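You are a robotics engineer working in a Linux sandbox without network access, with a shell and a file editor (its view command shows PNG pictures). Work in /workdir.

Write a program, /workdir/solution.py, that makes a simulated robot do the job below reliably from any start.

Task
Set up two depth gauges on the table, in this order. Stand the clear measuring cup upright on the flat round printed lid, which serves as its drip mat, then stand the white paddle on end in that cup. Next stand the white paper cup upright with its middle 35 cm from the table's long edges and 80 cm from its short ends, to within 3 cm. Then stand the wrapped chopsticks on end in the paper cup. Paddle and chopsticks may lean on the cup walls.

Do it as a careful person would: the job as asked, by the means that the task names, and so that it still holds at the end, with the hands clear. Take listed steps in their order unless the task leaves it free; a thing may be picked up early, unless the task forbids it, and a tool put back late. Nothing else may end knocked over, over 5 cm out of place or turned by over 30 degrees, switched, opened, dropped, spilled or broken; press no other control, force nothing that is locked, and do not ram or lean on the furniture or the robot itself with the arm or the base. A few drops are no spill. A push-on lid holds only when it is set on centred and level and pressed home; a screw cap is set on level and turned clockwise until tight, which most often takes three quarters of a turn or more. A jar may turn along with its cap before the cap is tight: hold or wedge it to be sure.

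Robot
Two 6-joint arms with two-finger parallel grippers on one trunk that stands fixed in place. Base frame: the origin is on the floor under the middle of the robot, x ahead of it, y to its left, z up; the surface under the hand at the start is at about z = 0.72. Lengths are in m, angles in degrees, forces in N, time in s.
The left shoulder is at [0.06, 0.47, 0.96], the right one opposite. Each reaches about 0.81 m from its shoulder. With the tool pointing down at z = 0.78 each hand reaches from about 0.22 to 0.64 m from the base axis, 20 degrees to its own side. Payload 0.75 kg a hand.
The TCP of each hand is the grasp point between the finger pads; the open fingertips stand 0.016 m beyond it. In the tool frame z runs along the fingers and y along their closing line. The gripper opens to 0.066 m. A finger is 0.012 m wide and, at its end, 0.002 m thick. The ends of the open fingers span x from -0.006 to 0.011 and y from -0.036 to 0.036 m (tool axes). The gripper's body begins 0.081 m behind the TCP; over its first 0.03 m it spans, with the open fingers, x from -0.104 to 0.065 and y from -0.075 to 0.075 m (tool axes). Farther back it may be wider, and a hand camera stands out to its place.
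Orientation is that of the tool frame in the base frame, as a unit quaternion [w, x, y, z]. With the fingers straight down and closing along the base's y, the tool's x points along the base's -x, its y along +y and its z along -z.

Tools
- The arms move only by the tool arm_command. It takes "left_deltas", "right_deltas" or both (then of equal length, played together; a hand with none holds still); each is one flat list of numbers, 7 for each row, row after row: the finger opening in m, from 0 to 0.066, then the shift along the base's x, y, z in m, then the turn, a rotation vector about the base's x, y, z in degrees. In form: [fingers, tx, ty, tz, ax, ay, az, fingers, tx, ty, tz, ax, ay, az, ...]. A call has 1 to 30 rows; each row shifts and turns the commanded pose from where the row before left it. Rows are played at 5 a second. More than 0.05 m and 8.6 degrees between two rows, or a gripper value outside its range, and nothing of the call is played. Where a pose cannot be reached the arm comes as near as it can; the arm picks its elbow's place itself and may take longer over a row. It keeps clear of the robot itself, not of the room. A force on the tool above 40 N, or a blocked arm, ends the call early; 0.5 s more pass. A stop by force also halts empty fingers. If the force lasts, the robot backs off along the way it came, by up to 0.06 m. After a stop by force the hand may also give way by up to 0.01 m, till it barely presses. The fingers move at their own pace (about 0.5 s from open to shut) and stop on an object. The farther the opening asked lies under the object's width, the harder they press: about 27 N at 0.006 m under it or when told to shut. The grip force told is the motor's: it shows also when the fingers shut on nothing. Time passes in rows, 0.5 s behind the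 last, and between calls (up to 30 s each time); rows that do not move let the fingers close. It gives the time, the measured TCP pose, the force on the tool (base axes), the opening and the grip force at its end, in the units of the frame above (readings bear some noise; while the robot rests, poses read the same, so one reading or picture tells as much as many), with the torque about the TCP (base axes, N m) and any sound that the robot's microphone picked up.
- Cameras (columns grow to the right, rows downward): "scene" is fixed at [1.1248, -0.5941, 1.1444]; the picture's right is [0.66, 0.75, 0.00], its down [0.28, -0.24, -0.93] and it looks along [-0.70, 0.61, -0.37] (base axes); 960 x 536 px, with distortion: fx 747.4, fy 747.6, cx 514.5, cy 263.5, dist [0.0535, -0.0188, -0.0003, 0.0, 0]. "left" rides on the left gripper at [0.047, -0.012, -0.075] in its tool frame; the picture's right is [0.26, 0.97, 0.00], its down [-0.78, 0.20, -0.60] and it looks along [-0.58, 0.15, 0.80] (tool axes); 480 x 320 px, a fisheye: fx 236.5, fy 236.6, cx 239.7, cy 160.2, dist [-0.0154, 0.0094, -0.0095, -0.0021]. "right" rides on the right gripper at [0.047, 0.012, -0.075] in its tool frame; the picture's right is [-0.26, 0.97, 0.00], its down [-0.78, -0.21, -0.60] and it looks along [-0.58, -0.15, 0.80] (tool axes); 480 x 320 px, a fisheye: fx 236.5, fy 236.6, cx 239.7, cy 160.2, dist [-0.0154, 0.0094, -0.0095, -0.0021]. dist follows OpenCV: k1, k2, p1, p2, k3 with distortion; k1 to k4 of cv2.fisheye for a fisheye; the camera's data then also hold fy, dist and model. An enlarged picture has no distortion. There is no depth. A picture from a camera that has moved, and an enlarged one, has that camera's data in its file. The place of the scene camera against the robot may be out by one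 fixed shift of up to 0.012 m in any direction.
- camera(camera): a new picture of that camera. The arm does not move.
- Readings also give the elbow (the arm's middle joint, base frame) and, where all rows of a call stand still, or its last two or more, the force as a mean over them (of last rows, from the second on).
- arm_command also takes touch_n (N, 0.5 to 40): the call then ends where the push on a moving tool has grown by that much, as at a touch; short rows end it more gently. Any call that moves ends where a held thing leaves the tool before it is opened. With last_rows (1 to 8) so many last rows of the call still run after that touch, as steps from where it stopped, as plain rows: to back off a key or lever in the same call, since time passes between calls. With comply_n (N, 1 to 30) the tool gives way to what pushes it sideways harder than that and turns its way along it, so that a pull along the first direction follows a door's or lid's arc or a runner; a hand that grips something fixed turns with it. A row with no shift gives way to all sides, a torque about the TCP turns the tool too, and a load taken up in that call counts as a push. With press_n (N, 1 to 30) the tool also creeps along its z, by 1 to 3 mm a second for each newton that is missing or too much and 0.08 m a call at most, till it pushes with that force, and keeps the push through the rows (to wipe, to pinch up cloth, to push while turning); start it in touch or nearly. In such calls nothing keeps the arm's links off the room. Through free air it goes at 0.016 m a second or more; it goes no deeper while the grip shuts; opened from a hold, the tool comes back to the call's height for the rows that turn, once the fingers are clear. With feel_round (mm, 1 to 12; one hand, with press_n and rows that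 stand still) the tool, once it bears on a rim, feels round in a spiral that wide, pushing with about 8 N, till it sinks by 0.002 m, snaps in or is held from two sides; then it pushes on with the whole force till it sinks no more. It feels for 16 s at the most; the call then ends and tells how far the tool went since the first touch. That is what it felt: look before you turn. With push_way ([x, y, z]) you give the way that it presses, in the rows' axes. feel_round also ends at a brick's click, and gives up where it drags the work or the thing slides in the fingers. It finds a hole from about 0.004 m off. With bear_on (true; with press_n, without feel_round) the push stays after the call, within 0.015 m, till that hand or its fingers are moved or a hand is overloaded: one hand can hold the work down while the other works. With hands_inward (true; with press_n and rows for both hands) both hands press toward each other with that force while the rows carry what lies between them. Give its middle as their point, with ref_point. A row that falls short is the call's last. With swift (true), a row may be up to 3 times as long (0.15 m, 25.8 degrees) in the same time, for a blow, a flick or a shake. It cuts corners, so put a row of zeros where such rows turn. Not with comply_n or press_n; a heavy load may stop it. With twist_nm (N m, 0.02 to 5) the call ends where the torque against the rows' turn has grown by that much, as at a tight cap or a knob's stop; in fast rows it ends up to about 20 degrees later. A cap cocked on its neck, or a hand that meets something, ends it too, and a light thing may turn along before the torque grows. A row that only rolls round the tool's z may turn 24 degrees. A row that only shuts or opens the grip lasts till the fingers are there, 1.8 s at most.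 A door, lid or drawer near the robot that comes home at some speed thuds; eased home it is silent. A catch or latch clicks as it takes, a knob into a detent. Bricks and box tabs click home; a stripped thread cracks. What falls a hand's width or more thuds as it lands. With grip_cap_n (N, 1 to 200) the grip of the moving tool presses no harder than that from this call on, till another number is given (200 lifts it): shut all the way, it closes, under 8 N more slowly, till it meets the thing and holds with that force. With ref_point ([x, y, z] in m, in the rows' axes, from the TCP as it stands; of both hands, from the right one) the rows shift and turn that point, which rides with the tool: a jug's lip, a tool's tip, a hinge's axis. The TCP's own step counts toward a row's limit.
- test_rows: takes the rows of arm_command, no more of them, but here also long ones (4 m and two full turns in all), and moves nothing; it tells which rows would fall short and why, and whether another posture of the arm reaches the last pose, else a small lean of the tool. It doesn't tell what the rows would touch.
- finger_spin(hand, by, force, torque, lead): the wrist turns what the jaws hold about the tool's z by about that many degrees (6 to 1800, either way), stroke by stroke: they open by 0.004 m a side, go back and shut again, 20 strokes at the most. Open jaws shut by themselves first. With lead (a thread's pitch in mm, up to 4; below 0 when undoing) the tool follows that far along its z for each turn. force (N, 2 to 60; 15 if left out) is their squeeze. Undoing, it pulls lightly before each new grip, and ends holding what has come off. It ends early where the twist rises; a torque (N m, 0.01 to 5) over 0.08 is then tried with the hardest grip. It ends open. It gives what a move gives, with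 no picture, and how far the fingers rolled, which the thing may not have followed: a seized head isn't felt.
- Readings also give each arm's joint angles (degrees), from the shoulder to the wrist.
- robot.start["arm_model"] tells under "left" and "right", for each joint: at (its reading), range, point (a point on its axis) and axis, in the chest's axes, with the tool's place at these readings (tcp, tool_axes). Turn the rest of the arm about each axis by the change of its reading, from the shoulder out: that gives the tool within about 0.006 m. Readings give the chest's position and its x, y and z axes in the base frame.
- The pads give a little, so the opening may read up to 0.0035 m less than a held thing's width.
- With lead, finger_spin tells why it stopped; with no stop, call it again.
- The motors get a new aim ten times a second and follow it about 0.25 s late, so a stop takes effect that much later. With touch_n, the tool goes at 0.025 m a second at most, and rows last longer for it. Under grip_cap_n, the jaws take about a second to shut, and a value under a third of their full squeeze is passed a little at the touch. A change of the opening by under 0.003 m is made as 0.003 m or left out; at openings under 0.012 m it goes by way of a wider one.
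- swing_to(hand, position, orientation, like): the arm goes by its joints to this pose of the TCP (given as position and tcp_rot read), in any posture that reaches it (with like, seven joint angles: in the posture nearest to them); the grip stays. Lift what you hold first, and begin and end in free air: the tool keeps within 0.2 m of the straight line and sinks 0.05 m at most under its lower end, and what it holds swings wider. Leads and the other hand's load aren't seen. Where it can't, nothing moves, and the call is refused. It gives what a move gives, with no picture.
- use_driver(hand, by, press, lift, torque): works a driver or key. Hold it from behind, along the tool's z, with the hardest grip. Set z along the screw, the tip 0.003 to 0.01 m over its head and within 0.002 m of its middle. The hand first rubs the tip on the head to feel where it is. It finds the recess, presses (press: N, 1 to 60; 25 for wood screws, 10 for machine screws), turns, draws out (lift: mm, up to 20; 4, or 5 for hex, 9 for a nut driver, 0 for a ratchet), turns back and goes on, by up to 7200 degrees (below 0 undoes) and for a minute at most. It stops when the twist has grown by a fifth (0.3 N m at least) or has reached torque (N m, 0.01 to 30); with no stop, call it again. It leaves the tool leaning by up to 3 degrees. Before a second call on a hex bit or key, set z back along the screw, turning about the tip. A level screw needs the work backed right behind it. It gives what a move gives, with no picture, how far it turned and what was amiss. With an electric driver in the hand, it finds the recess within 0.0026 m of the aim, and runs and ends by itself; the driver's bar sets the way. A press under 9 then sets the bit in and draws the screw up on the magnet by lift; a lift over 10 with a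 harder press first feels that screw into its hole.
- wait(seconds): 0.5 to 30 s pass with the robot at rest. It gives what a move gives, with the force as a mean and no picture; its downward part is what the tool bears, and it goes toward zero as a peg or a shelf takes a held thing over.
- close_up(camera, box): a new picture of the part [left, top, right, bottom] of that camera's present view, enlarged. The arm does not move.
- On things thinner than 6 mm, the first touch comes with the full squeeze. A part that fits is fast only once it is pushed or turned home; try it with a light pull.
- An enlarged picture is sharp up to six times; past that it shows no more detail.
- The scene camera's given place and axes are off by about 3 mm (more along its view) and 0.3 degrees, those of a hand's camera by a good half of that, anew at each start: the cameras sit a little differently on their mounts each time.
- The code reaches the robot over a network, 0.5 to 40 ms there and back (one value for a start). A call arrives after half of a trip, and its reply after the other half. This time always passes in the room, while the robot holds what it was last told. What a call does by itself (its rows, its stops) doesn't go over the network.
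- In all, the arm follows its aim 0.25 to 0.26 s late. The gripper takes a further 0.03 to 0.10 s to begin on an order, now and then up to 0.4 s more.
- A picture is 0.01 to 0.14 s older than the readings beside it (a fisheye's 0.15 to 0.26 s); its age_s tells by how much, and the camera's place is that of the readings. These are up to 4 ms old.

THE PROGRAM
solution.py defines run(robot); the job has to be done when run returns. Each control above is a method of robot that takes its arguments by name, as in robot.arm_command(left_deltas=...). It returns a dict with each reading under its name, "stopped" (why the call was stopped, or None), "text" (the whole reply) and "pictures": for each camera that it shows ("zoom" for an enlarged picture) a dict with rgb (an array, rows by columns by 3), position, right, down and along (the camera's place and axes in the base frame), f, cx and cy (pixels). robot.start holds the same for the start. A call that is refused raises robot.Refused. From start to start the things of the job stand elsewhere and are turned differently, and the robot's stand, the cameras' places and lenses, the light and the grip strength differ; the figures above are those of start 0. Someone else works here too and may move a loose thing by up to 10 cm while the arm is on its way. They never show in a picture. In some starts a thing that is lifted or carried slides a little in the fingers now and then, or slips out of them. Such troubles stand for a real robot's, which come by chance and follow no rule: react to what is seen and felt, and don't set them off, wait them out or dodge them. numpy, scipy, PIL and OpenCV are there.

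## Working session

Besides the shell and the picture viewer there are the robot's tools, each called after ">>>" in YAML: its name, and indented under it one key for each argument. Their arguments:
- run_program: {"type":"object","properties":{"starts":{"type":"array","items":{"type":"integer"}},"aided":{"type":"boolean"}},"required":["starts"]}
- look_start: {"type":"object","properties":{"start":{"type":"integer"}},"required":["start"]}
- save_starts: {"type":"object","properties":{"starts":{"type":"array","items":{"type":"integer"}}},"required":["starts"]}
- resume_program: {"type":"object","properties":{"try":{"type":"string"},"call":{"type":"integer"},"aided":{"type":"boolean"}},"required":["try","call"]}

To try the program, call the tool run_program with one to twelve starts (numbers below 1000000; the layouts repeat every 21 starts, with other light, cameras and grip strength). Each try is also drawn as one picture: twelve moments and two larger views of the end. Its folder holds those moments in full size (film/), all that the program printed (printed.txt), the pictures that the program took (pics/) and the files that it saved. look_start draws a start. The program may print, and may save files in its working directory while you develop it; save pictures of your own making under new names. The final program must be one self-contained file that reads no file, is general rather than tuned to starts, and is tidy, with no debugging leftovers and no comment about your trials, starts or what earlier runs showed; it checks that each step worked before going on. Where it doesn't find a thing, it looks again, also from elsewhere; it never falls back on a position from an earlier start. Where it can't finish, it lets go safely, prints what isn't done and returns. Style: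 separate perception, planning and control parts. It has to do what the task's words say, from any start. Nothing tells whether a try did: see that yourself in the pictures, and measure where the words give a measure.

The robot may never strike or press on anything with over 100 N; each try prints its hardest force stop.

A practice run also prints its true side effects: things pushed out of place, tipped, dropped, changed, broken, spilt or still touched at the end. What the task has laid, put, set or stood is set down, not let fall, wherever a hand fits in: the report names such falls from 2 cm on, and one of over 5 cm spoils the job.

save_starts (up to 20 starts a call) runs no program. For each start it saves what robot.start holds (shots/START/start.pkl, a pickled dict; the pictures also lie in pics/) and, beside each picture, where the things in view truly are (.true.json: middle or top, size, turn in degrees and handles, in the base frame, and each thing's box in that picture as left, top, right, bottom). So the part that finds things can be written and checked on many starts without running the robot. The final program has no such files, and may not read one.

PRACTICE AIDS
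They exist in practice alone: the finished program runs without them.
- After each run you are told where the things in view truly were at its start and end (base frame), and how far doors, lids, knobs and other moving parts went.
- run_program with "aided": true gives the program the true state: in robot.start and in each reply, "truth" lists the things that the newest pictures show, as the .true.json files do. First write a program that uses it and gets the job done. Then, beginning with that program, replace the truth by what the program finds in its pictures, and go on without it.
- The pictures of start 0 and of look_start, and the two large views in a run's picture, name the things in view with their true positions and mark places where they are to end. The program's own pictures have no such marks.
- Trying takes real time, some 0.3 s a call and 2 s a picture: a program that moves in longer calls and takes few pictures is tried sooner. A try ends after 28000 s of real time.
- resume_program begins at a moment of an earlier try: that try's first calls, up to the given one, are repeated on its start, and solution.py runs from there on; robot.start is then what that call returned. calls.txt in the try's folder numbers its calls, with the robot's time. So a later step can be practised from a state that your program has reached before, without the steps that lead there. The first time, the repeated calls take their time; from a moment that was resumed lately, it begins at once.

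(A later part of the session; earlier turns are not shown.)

View /workdir/dev/a.png

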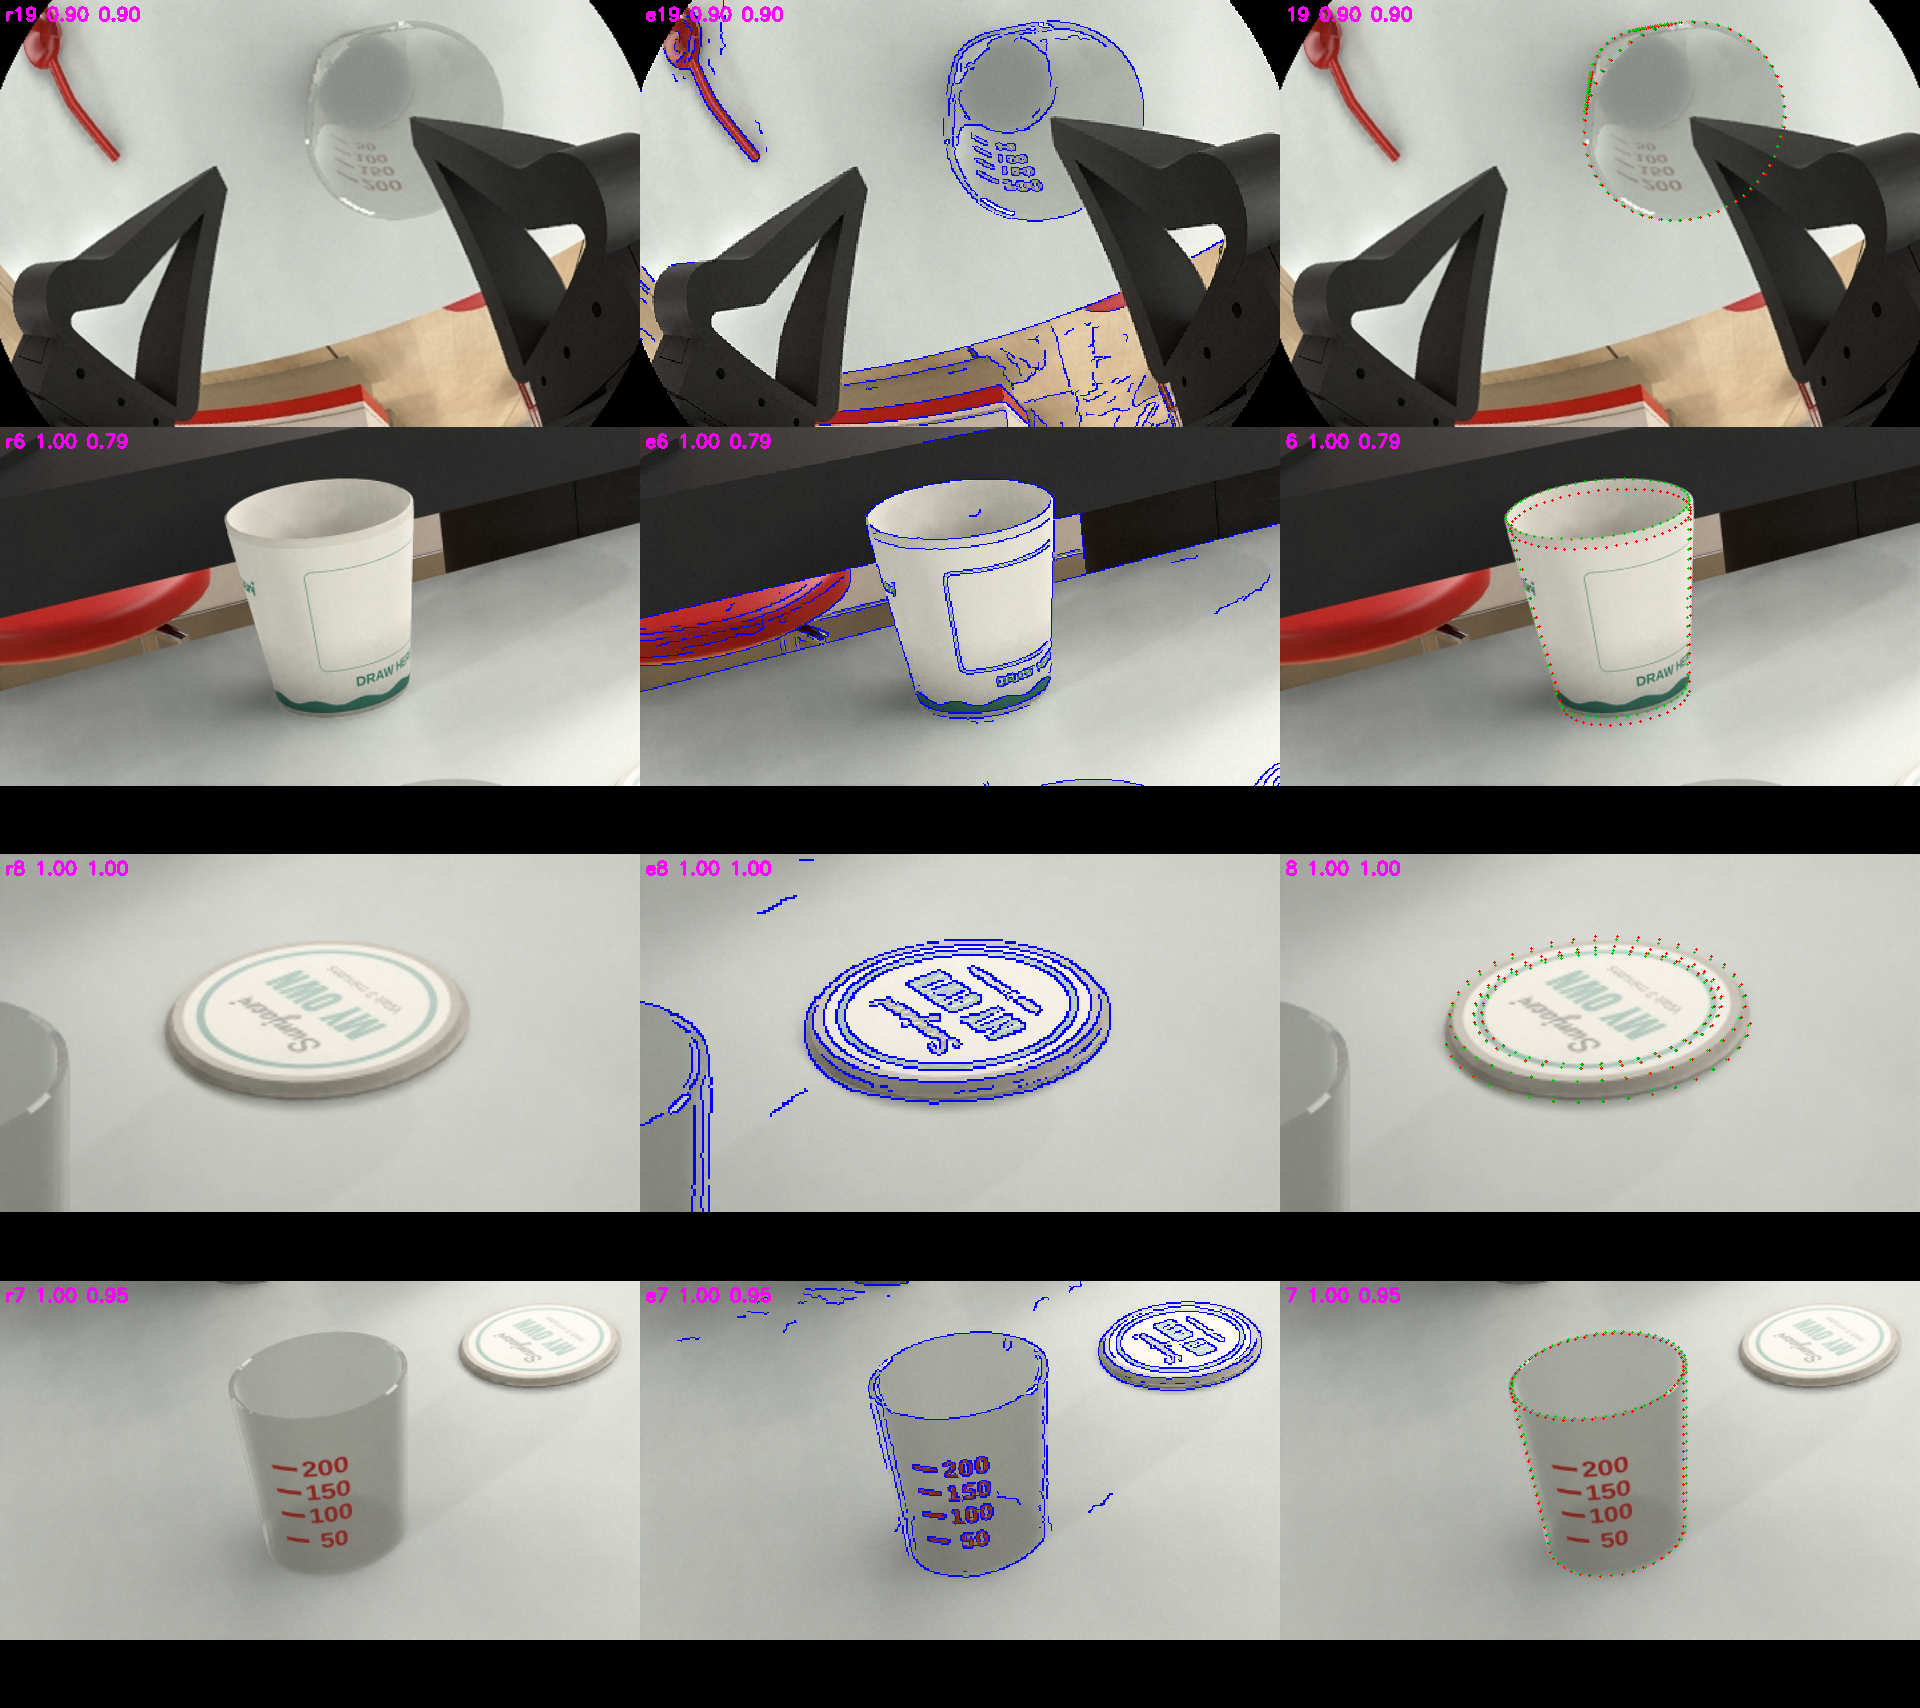

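```bash
cd /workdir && wc -l parts/*.py dev/*.py && cat dev/build.sh dev/ed.py && cat parts/a_head.py parts/b_things.py parts/c_kin.py
```

```text
  105 parts/a_head.py
  100 parts/b_things.py
   65 parts/c_kin.py
  243 parts/d_picture.py
  149 parts/e_belief.py
  120 parts/f_eyes.py
  276 parts/g_plan.py
   69 parts/h_arm.py
  178 parts/i_job.py
   15 dev/an1.py
   35 dev/an2.py
   19 dev/an3.py
   13 dev/an4.py
   17 dev/common.py
   20 dev/deck.py
    8 dev/ed.py
   54 dev/exp1.py
   35 dev/exp2.py
   28 dev/geo.py
   33 dev/kin.py
   19 dev/lag.py
   15 dev/lay.py
   26 dev/lib.py
   76 dev/logwrap.py
   26 dev/t_cal.py
   51 dev/t_plan.py
   11 dev/t_scan.py
   11 dev/t_table.py
   11 dev/t_table2.py
   18 dev/vf.py
 1846 total
#!/bin/bash
cd /workdir
if [ "$1" = final ]; then cat parts/*.py > solution.py; else cat parts/*.py dev/logwrap.py $1 > solution.py; fi
python3 -c "import ast;ast.parse(open('/workdir/solution.py').read())" && wc -l solution.py
def sub(path,a,b):
    import glob
    path=glob.glob('/workdir/parts/%s_*.py'%path)[0] if len(path)==1 else path
    s=open(path).read(); assert s.count(a)==1,(path,a,s.count(a)); open(path,'w').write(s.replace(a,b))
def cut(path,a,b,new):
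    import glob
    path=glob.glob('/workdir/parts/%s_*.py'%path)[0] if len(path)==1 else path
    s=open(path).read(); assert s.count(a)==1,(path,a,s.count(a)); i=s.index(a); j=s.index(b,i+1) if b else len(s); open(path,'w').write(s[:i]+new+s[j:])
"""Set up two depth gauges: a paddle in a measuring cup on a lid, and chopsticks
in a paper cup in the middle of the table.

Perception fits the things' outlines to the edges in pictures. Every fit feeds one
Kalman filter, which holds the things' poses and the errors of arms and cameras.
Planning chooses grasps and clear paths. Control plays them on the soft arms.
The job does the steps in their order and checks each one by sight.

Poses are 4 x 4 matrices, lengths are in metres and angles in radians.
"""
from collections import namedtuple
from functools import cached_property

import cv2
import numpy as np
from scipy.ndimage import binary_fill_holes
from scipy.spatial.transform import Rotation

SIDES = ("left", "right")
X, Y, Z = 0, 1, 2
DEG = np.pi / 180
TABLE_Z = 0.72


class Setback(Exception):
    """An action did not work out; the step has to look again and start over."""


def other_side(side):
    return SIDES[1 - SIDES.index(side)]


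# ======================================================================================
# Geometry
# ======================================================================================

def shift(x=0.0, y=0.0, z=0.0):
    """Translation(s); the arguments broadcast."""
    offset = np.stack(np.broadcast_arrays(x, y, z), -1)
    pose = np.tile(np.eye(4), offset.shape[:-1] + (1, 1))
    pose[..., :3, 3] = offset
    return pose


def turn(axis, angle):
    """Rotation(s) about a coordinate axis."""
    pose = np.tile(np.eye(4), np.shape(angle) + (1, 1))
    i, j = (axis + 1) % 3, (axis + 2) % 3
    pose[..., i, i] = pose[..., j, j] = np.cos(angle)
    pose[..., j, i] = np.sin(angle)
    pose[..., i, j] = -np.sin(angle)
    return pose


def nudge(step):
    """Pose(s) from six numbers each: a shift and a rotation vector."""
    step = np.asarray(step, float)
    pose = shift(step[..., 0], step[..., 1], step[..., 2])
    pose[..., :3, :3] = Rotation.from_rotvec(step[..., 3:]).as_matrix()
    return pose


def step_between(start, end):
    """The six numbers with start @ nudge(step) == end."""
    change = np.linalg.inv(start) @ end
    return np.r_[change[:3, 3], Rotation.from_matrix(change[:3, :3]).as_rotvec()]


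def moved(pose, points):
    """Points (n x 3) carried by pose(s)."""
    return points @ np.swapaxes(pose[..., :3, :3], -1, -2) + pose[..., None, :3, 3]


def length(vectors):
    return np.linalg.norm(vectors, axis=-1)


def unit(vectors):
    return vectors / (length(vectors)[..., None] + 1e-12)


def heading(vector):
    return np.arctan2(vector[..., 1], vector[..., 0])


def grid(*axes):
    """All combinations of the values, as one array for each axis."""
    return [values.ravel() for values in np.meshgrid(*axes, indexing="ij")]


def scatter(shifts, degrees, pivot=np.eye(4)):
    """Covariance of a pose's nudge, from standard deviations along and about a pivot's axes."""
    axes = pivot[:3, :3].T
    ways = np.block([[axes, np.zeros((3, 3))], [np.cross(pivot[:3, 3], axes), axes]])
    ways *= np.r_[shifts, np.multiply(degrees, DEG)][:, None]
    return ways.T @ ways


def ring(radius, z, count):
    """Points on a level circle, and its tangents there."""
    angle = np.linspace(0, 2 * np.pi, count, endpoint=False)
    cos, sin = np.cos(angle), np.sin(angle)
    return np.c_[radius * cos, radius * sin, np.full(count, z)], np.c_[-sin, cos, 0 * cos]


# ======================================================================================
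# The things. outline(eye) gives points and tangents of the edges seen from a place,
# body holds points all over a thing, and tinted those that bear its telling tint.
# ======================================================================================

class Cup:
    """An open cone; its origin is the middle of its foot."""
    is_round = True

    def __init__(self, name, foot, top, height, tint):
        self.name, self.foot, self.top, self.height, self.tint = name, foot, top, height, tint
        self.slope = np.arctan2(top - foot, height)
        self.body = np.vstack([ring(self.radius_at(z), z, 12)[0] for z in (0, height / 2, height)])
        band = ring(foot, 0.004, 24)[0]
        self.tinted = band[band[:, X] > foot / 2]

    def radius_at(self, z):
        return self.foot + (self.top - self.foot) * z / self.height

    def outline(self, eye):
        toward = unit(eye * [1, 1, 0])
        grazing = self.radius_at(eye[Z]) / (length(eye[:2]) + 1e-9)
        rim, foot = ring(self.top, self.height, 56), ring(self.foot, 0, 40)
        near = foot[0] @ toward > grazing * self.foot
        points, tangents = [rim[0], foot[0][near]], [rim[1], foot[1][near]]
        if abs(grazing) < 1:
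            z = np.linspace(0.05, 0.95, 18) * self.height
            for angle in heading(eye) + np.arccos(grazing) * np.array([-1, 1]):
                line = np.c_[np.outer(self.radius_at(z), [np.cos(angle), np.sin(angle)]), z]
                points.append(line)
                tangents.append(np.tile(unit(line[1] - line[0]), (len(z), 1)))
        return np.vstack(points), np.vstack(tangents)


class Lid:
    """A flat disc with a printed ring; its origin is the middle of its underside."""
    name, is_round, tint = "lid", True, "green"
    radius, height = 0.05, 0.0065
    body = ring(radius, height, 12)[0]
    tinted = ring(0.0393, height, 24)[0]

    def outline(self, eye):
        foot = ring(self.radius, 0, 40)
        near = foot[0] @ eye > self.radius ** 2
        edges = [ring(radius, self.height, 40) for radius in (0.038, 0.0405, 0.0483)]
        edges.append((foot[0][near], foot[1][near]))
        return tuple(np.vstack(part) for part in zip(*edges))


class Stick:
    """A flat thing, mirror-symmetric about its x axis; z runs from 0 to its height."""
    is_round = False

    def __init__(self, name, profile, height, tint, tinted):
        self.name, self.height, self.tint = name, height, tint
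        self.half_length, self.half_width = np.max(profile, axis=0)
        self.handle_width = 2 * profile[0][1]
        self.tinted = np.linspace([tinted[0], 0, height], [tinted[1], 0, height], 12)
        side = np.c_[profile, np.zeros(len(profile))]
        bends = np.vstack([side * [1, -1, 1], side[::-1]])
        points, tangents = [], []
        for start, way in zip(bends, np.roll(bends, -1, axis=0) - bends):
            count = round(length(way / [0.005, 0.002, 1]))      # the ends weigh more
            points += [start + way * (i + 0.5) / count for i in range(count)]
            tangents += [unit(way)] * count
        self.border, self.tangents = np.array(points), np.array(tangents)
        self.body = self.border[::5] + [0, 0, height / 2]

    def outline(self, eye):
        facing = np.sum(np.cross(self.tangents, [0, 0, 1]) * (eye - self.border), axis=1) > 0
        upper, lower = facing | (eye[Z] > self.height), facing | (eye[Z] < 0)
        return (np.vstack([self.border[upper] + [0, 0, self.height], self.border[lower]]),
                np.vstack([self.tangents[upper], self.tangents[lower]]))


class Table:
    """The table top; its origin is its middle. The edge under the robot's deck is left out."""
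    name, height = "table", 0.0
    half_size = np.array([0.35, 0.8])

    def outline(self, eye):
        x, y = self.half_size
        bends = np.array([[0.05 - x, -y, 0], [x, -y, 0], [x, y, 0], [0.05 - x, y, 0]])
        edges = [np.linspace(start, end, 50) for start, end in zip(bends, bends[1:])]
        return np.vstack(edges), np.repeat(unit(np.diff(bends, axis=0)), 50, axis=0)


TABLE, LID = Table(), Lid()
MEASURING_CUP = Cup("measuring cup", foot=0.032, top=0.039, height=0.09, tint="clear")
PAPER_CUP = Cup("paper cup", foot=0.033, top=0.045, height=0.105, tint="green")
PADDLE = Stick("paddle", [(-0.11, 0.009), (0.03, 0.009), (0.03, 0.0115), (0.05, 0.027),
                          (0.092, 0.027), (0.101, 0.024), (0.107, 0.018), (0.11, 0.009)],
               height=0.008, tint="cream", tinted=(-0.1, 0.1))
CHOPSTICKS = Stick("chopsticks", [(-0.105, 0.006), (-0.025, 0.006), (-0.025, 0.0072),
                                  (0.105, 0.0072)],
                   height=0.005, tint="wood", tinted=(-0.1, -0.03))
CUPS = (PAPER_CUP, MEASURING_CUP)
THINGS = (*CUPS, LID, PADDLE, CHOPSTICKS)


# ======================================================================================
# The arms' geometry
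# ======================================================================================

class Linkage:
    """Kinematics of one arm: waist, shoulder, elbow and a roll-pitch-roll wrist."""
    USED = [0, 1, 3, 4, 5, 6]

    def __init__(self, start, side):
        self.side, model = side, start["arm_model"][side]
        shoulder, elbow, wrist = np.array(model["point"])[[1, 3, 5]]
        self.base = shoulder + start["chest position"]
        self.upper, self.fore = length(elbow - shoulder), length(wrist - elbow)
        self.tool = length(model["tcp"] - wrist)
        mirror = np.sign(model["axis"][0][Z])
        self.signs = np.array([mirror, 1, 1, mirror, 1, mirror])
        self.limits = np.array(model["range"])[self.USED].T * DEG
        waist, lift = self._angles(model["at"])[:2]
        outward = (elbow - shoulder) @ [np.cos(waist), np.sin(waist), 0]
        self.crank = np.arctan2(outward, elbow[Z] - shoulder[Z]) - lift

    def _angles(self, reading):
        return np.array(reading)[self.USED] * self.signs * DEG

    def read(self, reply):
        """The joints in a reply; its TCP position tells them finer than its angles do."""
        joints = self._angles(reply[f"{self.side}_joint angles"])
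        pose = self.tcp(joints)
        pose[:3, 3] = reply[f"{self.side}_position"]
        finer = self.solve(pose)
        return finer if np.abs(finer - joints).max() < DEG else joints

    def frames(self, joints):
        """Frames at the shoulder, elbow, wrist and TCP; each z runs along the arm."""
        q = np.moveaxis(np.asarray(joints), -1, 0)
        shoulder = shift(*self.base) @ turn(Z, q[0]) @ turn(Y, q[1] + self.crank)
        elbow = shoulder @ shift(z=self.upper) @ turn(Y, q[2] - self.crank)
        wrist = elbow @ shift(z=self.fore) @ turn(Z, q[3]) @ turn(Y, q[4])
        return shoulder, elbow, wrist, wrist @ turn(Z, q[5]) @ shift(z=self.tool)

    def tcp(self, joints):
        return self.frames(joints)[-1]

    def solve(self, pose):
        """Joints for TCP pose(s), elbow up and wrist bent down; NaN out of reach."""
        wrist = pose[..., :3, 3] - pose[..., :3, Z] * self.tool - self.base
        cos = (length(wrist) ** 2 - self.upper ** 2 - self.fore ** 2) / (2 * self.upper * self.fore)
        bend = np.arccos(np.where(np.abs(cos) < 1, cos, np.nan))
        lift = (np.arctan2(length(wrist[..., :2]), wrist[..., Z])
                - np.arctan2(self.fore * np.sin(bend), self.upper + self.fore * cos))
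        rest = turn(Y, -lift - bend) @ turn(Z, -heading(wrist)) @ pose
        return np.stack([heading(wrist), lift - self.crank, bend + self.crank,
                         heading(rest[..., :3, Z]), np.arccos(np.clip(rest[..., Z, Z], -1, 1)),
                         np.arctan2(rest[..., Z, Y], -rest[..., Z, X])], -1)

    def levers(self, joints):
        """The lever that weight at the hand has on each joint."""
        shoulder, elbow, wrist, tcp = self.frames(joints)
        load = moved(tcp, np.array([[-0.02, 0, -0.09]]))[..., 0, :]
        axes = [(shoulder, Y), (elbow, Y), (elbow, Z), (wrist, Y), (wrist, Z)]
        levers = [np.cross(frame[..., :3, axis], load - frame[..., :3, 3])[..., Z]
                  for frame, axis in axes]
        return np.stack([0 * levers[0]] + levers, -1)
```

```bash
cd /workdir && cat parts/d_picture.py parts/e_belief.py
```

```text
# ======================================================================================
# Perception: pictures and outline fitting
# ======================================================================================

class Picture:
    """One picture with its lens and its edges, indexed by direction."""
    BINS = 12

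    def __init__(self, camera, data, finest_focal=np.inf):
        self.camera = camera
        self.pose = shift(*data["position"])
        axes = np.array([data["right"], data["down"], data["along"]]).T
        self.pose[:3, :3] = Rotation.from_matrix(axes).as_matrix()
        self.focal = np.array([data["f"], data.get("fy", data["f"])], float)
        self.centre = np.array([data["cx"], data["cy"]], float) - 0.5
        self.lens, self.distortion = data.get("model"), data.get("dist")
        rgb = np.asarray(data["rgb"], np.float32)
        scale = finest_focal / self.focal[0]
        if scale < 1:
            rgb = cv2.resize(rgb, None, fx=scale, fy=scale, interpolation=cv2.INTER_AREA)
            self.focal, self.centre = self.focal * scale, (self.centre + 0.5) * scale - 0.5
        self.rgb, self.size = rgb, np.array(rgb.shape[1::-1])

    @cached_property
    def dark(self):
        """Where the robot's black parts are."""
        grey = cv2.GaussianBlur(self.rgb, (0, 0), 1).max(axis=2)
        return grey < 0.38 * np.percentile(grey, 90)

    @cached_property
    def hidden(self):
        """Where no edge can be expected. A hand's own fingers are always in front."""
        grow = cv2.erode if self.camera == "scene" else cv2.dilate
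        return grow(np.uint8(self.dark), np.ones((5, 5))) > 0

    @cached_property
    def edges(self):
        """Edge mask and edge normals; brightness and hue count by their own grain."""
        mix = np.float32([[1 / 3, 1 / 3, 1 / 3], [1, 0, -1], [-0.5, 1, -0.5]])
        smooth = cv2.GaussianBlur(self.rgb @ mix.T, (0, 0), 1.0)
        smooth[..., 1:] = cv2.GaussianBlur(smooth[..., 1:], (0, 0), 0.8)
        dx, dy = (cv2.Sobel(smooth, cv2.CV_32F, *order) / 8 for order in ((1, 0), (0, 1)))
        grain = np.percentile(np.hypot(dx, dy)[~self.dark], 30, axis=0)
        grain = np.float32(np.clip(grain, [0.22, 0.12, 0.12], [0.6, 0.35, 0.35]))
        dx, dy = dx / grain, dy / grain
        xx, yy, xy = (dx * dx).sum(2), (dy * dy).sum(2), (dx * dy).sum(2)
        contrast = np.sqrt((xx + yy + np.hypot(xx - yy, 2 * xy)) / 2)
        contrast -= 0.7 * cv2.morphologyEx(contrast, cv2.MORPH_OPEN, np.ones((9, 9)))  # shading
        normal = np.arctan2(cv2.blur(2 * xy, (3, 3)), cv2.blur(xx - yy, (3, 3))) / 2
        dx, dy = (np.int16(20 * contrast * part(normal)) for part in (np.cos, np.sin))
        return (cv2.Canny(dx, dy, 20 * 3.0, 20 * 5.0, L2gradient=True) > 0) & ~self.hidden, normal

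    @cached_property
    def nearest_edge(self):
        return self._index(self.edges[0])

    @cached_property
    def nearest_border(self):
        """Like nearest_edge, for the edges round the table top alone."""
        whole = np.uint8(binary_fill_holes(self.top))
        rim = cv2.morphologyEx(whole, cv2.MORPH_GRADIENT, np.ones((13, 13)))
        return self._index(self.edges[0] & (rim > 0))

    def _index(self, edges):
        """For each direction and pixel, the nearest of these edges that runs that way."""
        index = []
        for angle in np.arange(self.BINS, dtype=np.float32) * np.pi / self.BINS:
            alike = edges & (np.abs(np.cos(self.edges[1] - angle)) > np.cos(20 * DEG))
            alike[0, 0] = True
            label = cv2.distanceTransformWithLabels(
                np.uint8(~alike), cv2.DIST_L2, 5, labelType=cv2.DIST_LABEL_PIXEL)[1]
            index.append(np.int16(np.argwhere(alike)[:, ::-1])[label - 1])
        return np.array(index)

    @cached_property
    def top(self):
        """The bare table top: the plain, pale areas that lie before the robot."""
        plain = cv2.erode(np.uint8(~(self.edges[0] | self.dark)), np.ones((7, 7)))
        plain &= np.ptp(self.rgb, axis=2) < 0.24 * self.rgb.max(axis=2) + 0.2 * np.maximum(
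            self.rgb[..., 2] - self.rgb[..., 0], 0)
        count, areas = cv2.connectedComponents(plain)
        before = np.transpose(grid(np.arange(0.3, 0.72, 0.02), np.arange(-0.6, 0.6, 0.02), TABLE_Z))
        cells, inside = self.cells(self.project(moved(np.linalg.inv(self.pose), before)))
        votes = np.bincount(areas[cells][inside], minlength=count)
        votes[0] = 0
        return (votes > max(3, 0.1 * votes.max()))[areas]

    @cached_property
    def tints(self):
        """Where each tint is, judged against the picture's pale parts."""
        logs = np.log(cv2.GaussianBlur(self.rgb, (0, 0), 0.7) + 8)
        colourful = np.where(self.dark, np.inf, np.ptp(logs, axis=2))
        pale = colourful <= max(0.3, colourful.min())
        red, green, blue = np.moveaxis(logs - np.median(logs[pale][::16], axis=0), -1, 0)
        return {"green": cv2.dilate(np.uint8(green - red > 0.07), np.ones((5, 5))),
                "wood": red - blue > 0.25, "cream": (red - blue > 0.015) & (red - blue < 0.25),
                "clear": np.abs(green - red) < 0.07}

    def tint(self, thing, poses):
        """How much of its tint a thing would show at pose(s) in the camera's frame."""
        cells = self.cells(self.project(moved(poses, thing.tinted)))[0]
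        return self.tints[thing.tint][cells].mean(-1)

    def project(self, points):
        """Pixels of points given in the camera's frame."""
        k = self.distortion
        x, y, z = np.moveaxis(points, -1, 0)
        if self.lens == "fisheye":
            off_axis = np.hypot(x, y) + 1e-9
            angle = np.minimum(np.arctan2(off_axis, z), 1.4)
            scale = angle * np.polyval([*k[3::-1], 1], angle ** 2) / off_axis
        else:
            scale = 1 / np.maximum(z, 1e-3)
            if self.lens is not None:
                squared = np.minimum((x * x + y * y) * scale ** 2, 2)
                scale = scale * np.polyval([k[4], k[1], k[0], 1], squared)
        return np.stack([x * scale, y * scale], -1) * self.focal + self.centre

    def cells(self, pixels):
        """Array indices of pixels, and which of them lie in the picture."""
        kept = np.clip(pixels, 2, self.size - 3)
        column, row = np.moveaxis((kept + 0.5).astype(int), -1, 0)
        return (row, column), (kept == pixels).all(-1)


class Fit:
    """The best match of a thing's outline near an expected pose in the camera's frame.

    spread is the covariance of that pose's error, as a nudge. Afterwards: pose is the
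    fitted pose, seen the share of the outline in view, support the share of that which
    lies on edges, and surprise the squared Mahalanobis distance from the expectation.
    information and pull are the edges' evidence on the nudge, in information form.
    """
    TOLERANCE = 2.0
    INDEPENDENT_EDGES = 14

    def __init__(self, picture, thing, expected, spread, covered=False, guesses=1000):
        self.picture, self.expected, self.hidden = picture, expected, picture.hidden | covered
        self.index = picture.nearest_border if thing is TABLE else picture.nearest_edge
        self.points, self.tangents = thing.outline(np.linalg.inv(expected)[:3, 3])
        self.prior = np.linalg.inv(spread + 1e-10 * np.eye(6))
        steps = np.random.default_rng(0).multivariate_normal(np.zeros(6), 1.7 * spread, guesses)
        steps[0] = 0
        pixels, _, _, gaps, visible = self._match(steps)
        scatter = length(pixels - pixels[0])[visible]
        tolerance = np.clip(np.median(scatter) / 3 if scatter.size else 0, 3, 14)
        steps = steps[np.argsort(-self._merit(steps, gaps, visible, tolerance))[:guesses // 50]]
        for width in np.geomspace(tolerance, self.TOLERANCE, 7):
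            steps = self._improve(steps, width)[0]
        merit = self._merit(steps, *self._match(steps)[3:], self.TOLERANCE)
        step = steps[[np.argmax(merit)]]
        eye = np.linalg.inv(expected @ nudge(step[0]))[:3, 3]
        self.points, self.tangents = thing.outline(eye)
        for _ in range(4):
            step, information, pull = self._improve(step, self.TOLERANCE)
        gaps, visible = self._match(step)[3:]
        self.step, self.information, self.pull = step[0], information[0], pull[0]
        self.pose = expected @ nudge(self.step)
        self.seen = visible.mean()
        self.support = np.sum(visible & (gaps < self.TOLERANCE)) / max(visible.sum(), 1)
        self.surprise = self.step @ self.prior @ self.step

    def surprise_under(self, spread):
        """How much the edges disagree with the expected pose, given that it is this sure."""
        return self.step @ np.linalg.solve(np.eye(6) + self.information @ spread, self.pull)

    def _match(self, steps):
        return match_edges(self.picture, self.index, self.hidden, self.expected @ nudge(steps),
                           self.points, self.tangents)

    def _merit(self, steps, gaps, visible, tolerance):
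        agreement = visible * (np.exp(-(gaps / tolerance) ** 2) - 0.35)
        surprise = np.einsum("ki,ij,kj->k", steps, self.prior, steps)
        return agreement.sum(1) / max(visible.sum(1).max(), 1) - 0.003 * surprise

    def _improve(self, steps, width):
        """One robust Gauss-Newton round for each of the steps."""
        pixels, normals, offsets, gaps, visible = self._match(steps)
        poses = self.expected @ nudge((steps[:, None] + 1e-5 * np.eye(6)).reshape(-1, 6))
        places = moved(poses.reshape(-1, 6, 4, 4), self.points)
        slopes = np.einsum("kjnc,knc->knj", self.picture.project(places) - pixels[:, None],
                           normals) / 1e-5
        weights = visible * np.exp(-(gaps / width) ** 2)
        weights *= np.minimum(self.INDEPENDENT_EDGES / (weights.sum(1, keepdims=True) + 1e-9), 0.3)
        weights /= (width / 4) ** 2 + (0.0004 * self.picture.focal[0] / length(places[:, 0])) ** 2
        information = np.einsum("kni,kn,knj->kij", slopes, weights, slopes)
        pull = (np.einsum("kni,kn->ki", slopes, weights * offsets)
                + np.einsum("kij,kj->ki", information, steps))
        return np.linalg.solve(information + self.prior, pull[..., None])[..., 0], information, pull


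def match_edges(picture, index, hidden, poses, points, tangents):
    """Lay an outline on a picture at each pose. Gives its pixels and normals, the way to
    the nearest like edge along the normal, the distance to it, and what is in view."""
    pixels = picture.project(moved(poses, points))
    along = picture.project(moved(poses, points + 1e-4 * tangents)) - pixels
    normals = unit(along[..., ::-1] * [1, -1])
    bins = np.round(heading(normals) * picture.BINS / np.pi).astype(int) % picture.BINS
    cells, inside = picture.cells(pixels)
    way = index[(bins, *cells)] - pixels
    return pixels, normals, np.sum(way * normals, -1), length(way), inside & ~hidden[cells]


def scan_table(picture, camera, table, thing):
    """Search the whole table for a thing. Gives likely poses, the best first."""
    spans = [np.arange(0.05 - half, half - 0.05, 0.007) for half in TABLE.half_size]
    spots = moved(table, np.transpose(grid(*spans, 0)))
    view = np.linalg.inv(camera)
    middles = moved(view, spots + [0, 0, thing.height / 2])
    cells, inside = picture.cells(picture.project(middles))
    scale = picture.focal[0] / length(middles)
    clear = cv2.distanceTransform(np.uint8(~picture.edges[0]), cv2.DIST_L2, 3)[cells]
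    busy = inside & ~picture.dark[cells] & (clear < (0.04 if thing.is_round else 0.008) * scale)
    spots, scale = spots[busy], scale[busy, None]
    if not len(spots):
        return []
    if thing.is_round:
        toward = camera[:3, 3] - spots
        eye = np.array([np.median(length(toward[:, :2])), 0, toward[0, Z]])
        yaws = [heading(toward)]
    else:
        eye, yaws = np.array([0, 0, 1.0]), np.arange(0, 360, 6) * DEG
    points, tangents = (part[::3] for part in thing.outline(eye))
    poses = np.array([shift(*spots.T) @ turn(Z, yaw) for yaw in yaws])
    merits = []
    for batch in view @ poses:
        gaps, visible = match_edges(picture, picture.nearest_edge, picture.hidden,
                                    batch, points, tangents)[3:]
        merits.append(np.mean(visible * (np.exp(-(gaps / (0.006 * scale)) ** 2) - 0.35), 1))
    order = np.argsort(-np.ravel(merits))[:3000]
    poses, merits = poses.reshape(-1, 4, 4)[order], np.ravel(merits)[order]
    poses = poses[np.argsort(-merits - 0.25 * picture.tint(thing, view @ poses))]
    spread = np.diag([0.006, 0.006, 0.003, 0, 0, 0 if thing.is_round else 3 * DEG]) ** 2
    found = []
    while len(poses) and len(found) < 5:
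        fit = Fit(picture, thing, view @ poses[0], spread, guesses=200)
        score = fit.seen * (fit.support - 0.35) + 0.25 * picture.tint(thing, fit.pose)
        found.append((score, camera @ fit.pose))
        apart = length(poses[:, :3, 3] - poses[0, :3, 3]) > 0.025
        poses = poses[apart | (poses[:, :3, X] @ poses[0, :3, X] < 0.9)]
    return sorted(found, key=lambda item: -item[0])


# ======================================================================================
# Perception: what is believed about things, arms and cameras
# ======================================================================================

class Belief:
    """A Kalman filter over the things' poses and the errors of arms and cameras.

    An arm's error is an offset and a sag of each joint, a shift of its base, and a small
    rest at the hand that is forgotten as the posture changes.
    """
    ARM_ERRORS = {"offset": np.array([1.2, 1.2, 1.5, 3.0, 3.0, 3.0]) * DEG,
                  "sag": np.array([0, 1.5, 1.5, 5, 5, 15]) * DEG,
                  "base": [0.012] * 3,
                  "rest": [0.0015] * 3 + [0.4 * DEG] * 3,
                  "mount": [0.0015] * 3 + [0.2 * DEG] * 3}
    SCENE_ERROR = [0.007] * 3 + [0.3 * DEG] * 3

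    def __init__(self, start):
        self.linkages = {side: Linkage(start, side) for side in SIDES}
        blocks = {"scene": self.SCENE_ERROR, **{thing: [0] * 6 for thing in (TABLE, *THINGS)}}
        blocks.update({(side, name): sigmas
                       for side in SIDES for name, sigmas in self.ARM_ERRORS.items()})
        ends = np.cumsum([len(sigmas) for sigmas in blocks.values()])
        self.at = {key: slice(end - len(blocks[key]), end) for key, end in zip(blocks, ends)}
        self.mean = np.zeros(ends[-1])
        self.cov = np.diag(np.concatenate(list(blocks.values())) ** 2)
        self.joints, self.anchor, self.holder = {}, {}, {}
        self.note_readings(start)
        for side in SIDES:
            self._trust_plain_posture(side)

    def _trust_plain_posture(self, side):
        """With the fingers pointing down, the TCP is read right to some millimetres."""
        linkage = self.linkages[side]
        read = shift(0.45, linkage.base[Y] / 2, 0.8) @ turn(Y, np.pi)
        joints = linkage.solve(read)
        slopes = self._slopes(lambda state: self.hand(side, joints, state), [side])
        self._update(slopes, np.diag([1, 1, 1, 0, 0, 0]) / 0.005 ** 2, np.zeros(6))

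    # -- poses -------------------------------------------------------------------------

    def _bend(self, side, joints, state):
        return (state[self.at[side, "offset"]]
                + state[self.at[side, "sag"]] * self.linkages[side].levers(joints))

    def hand(self, side, joints=None, state=None):
        """Where the TCP truly is at these joint readings."""
        joints = self.joints[side] if joints is None else joints
        state = self.mean if state is None else state
        tcp = self.linkages[side].tcp(joints + self._bend(side, joints, state))
        return shift(*state[self.at[side, "base"]]) @ tcp @ nudge(state[self.at[side, "rest"]])

    def joints_for(self, side, pose):
        """The joint readings at which the TCP truly is at the pose(s)."""
        tcp = (shift(*-self.mean[self.at[side, "base"]]) @ pose
               @ np.linalg.inv(nudge(self.mean[self.at[side, "rest"]])))
        joints = self.linkages[side].solve(tcp)
        return joints - self._bend(side, joints, self.mean)

    def camera(self, picture, state=None):
        """Where the camera of a picture that was just taken truly is."""
        state = self.mean if state is None else state
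        side = picture.camera
        if side == "scene":
            return picture.pose @ nudge(state[self.at["scene"]])
        mount = np.linalg.inv(self.linkages[side].tcp(self.joints[side])) @ picture.pose
        return self.hand(side, state=state) @ mount @ nudge(state[self.at[side, "mount"]])

    def pose(self, thing, state=None):
        state = self.mean if state is None else state
        pose = self.anchor[thing] @ nudge(state[self.at[thing]])
        return self.hand(self.holder[thing], state=state) @ pose if self.holder[thing] else pose

    def grasp(self, thing):
        """The TCP in the frame of the thing that it holds."""
        return np.linalg.inv(self.pose(thing)) @ self.hand(self.holder[thing])

    def knows(self, thing):
        return thing in self.holder

    def load(self, side):
        """The thing in that hand, if any."""
        return next((thing for thing, holder in self.holder.items() if holder == side), None)

    def doubt(self, thing):
        """Standard deviations of a thing's pose, in its own axes."""
        return np.sqrt(np.diag(self.cov)[self.at[thing]])

    # -- changes -----------------------------------------------------------------------

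    def note_readings(self, reply):
        for side in SIDES:
            joints = self.linkages[side].read(reply)
            kept = np.exp(-length(joints - self.joints.get(side, joints)) / (40 * DEG))
            at = self.at[side, "rest"]
            self.mean[at] *= kept
            self.cov[at] *= kept
            self.cov[:, at] *= kept
            self.cov[at, at] += (1 - kept ** 2) * np.diag(self.ARM_ERRORS["rest"]) ** 2
            self.joints[side] = joints

    def assume(self, thing, pose, spread, holder=None):
        """Drop all that is known of a thing and put it at a pose, loose or in a hand."""
        at = self.at[thing]
        self.mean[at] = self.cov[at] = self.cov[:, at] = 0
        self.cov[at, at] = spread
        self.holder[thing] = holder
        self.anchor[thing] = np.linalg.inv(self.hand(holder)) @ pose if holder else pose

    def loosen(self, thing, spread):
        """Allow for a thing having moved."""
        self.cov[self.at[thing], self.at[thing]] += spread

    def forget(self, thing):
        self.holder.pop(thing, None)

    def expect(self, picture, thing):
        """A thing's pose in a camera's frame, its covariance, and its slopes by the state."""
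        def relative(state):
            return np.linalg.inv(self.camera(picture, state)) @ self.pose(thing, state)

        slopes = self._slopes(relative, [thing, picture.camera, self.holder[thing]])
        return relative(self.mean), slopes @ self.cov @ slopes.T, slopes

    def absorb(self, fit, slopes):
        """Take in a fit, allowing for the outline not being quite the thing's own."""
        misfit = np.diag([0.0005] * 3 + [0.15 * DEG] * 3) ** 2
        soften = np.linalg.inv(np.eye(6) + fit.information @ misfit)
        self._update(slopes, soften @ fit.information, soften @ fit.pull)

    def _update(self, slopes, information, pull):
        gain = self.cov @ slopes.T @ np.linalg.inv(
            np.eye(6) + information @ slopes @ self.cov @ slopes.T)
        self.mean = self.mean + gain @ pull
        cov = self.cov - gain @ information @ slopes @ self.cov
        self.cov = (cov + cov.T) / 2

    def _slopes(self, pose_of, owners):
        """How a pose is nudged by each part of the state that belongs to the owners."""
        pose, slopes = pose_of(self.mean), np.zeros((6, len(self.mean)))
        for key, at in self.at.items():
            if (key[0] if isinstance(key, tuple) else key) in owners:
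                for index in range(at.start, at.stop):
                    state = self.mean.copy()
                    state[index] += 1e-6
                    slopes[:, index] = step_between(pose, pose_of(state)) / 1e-6
        return slopes
```

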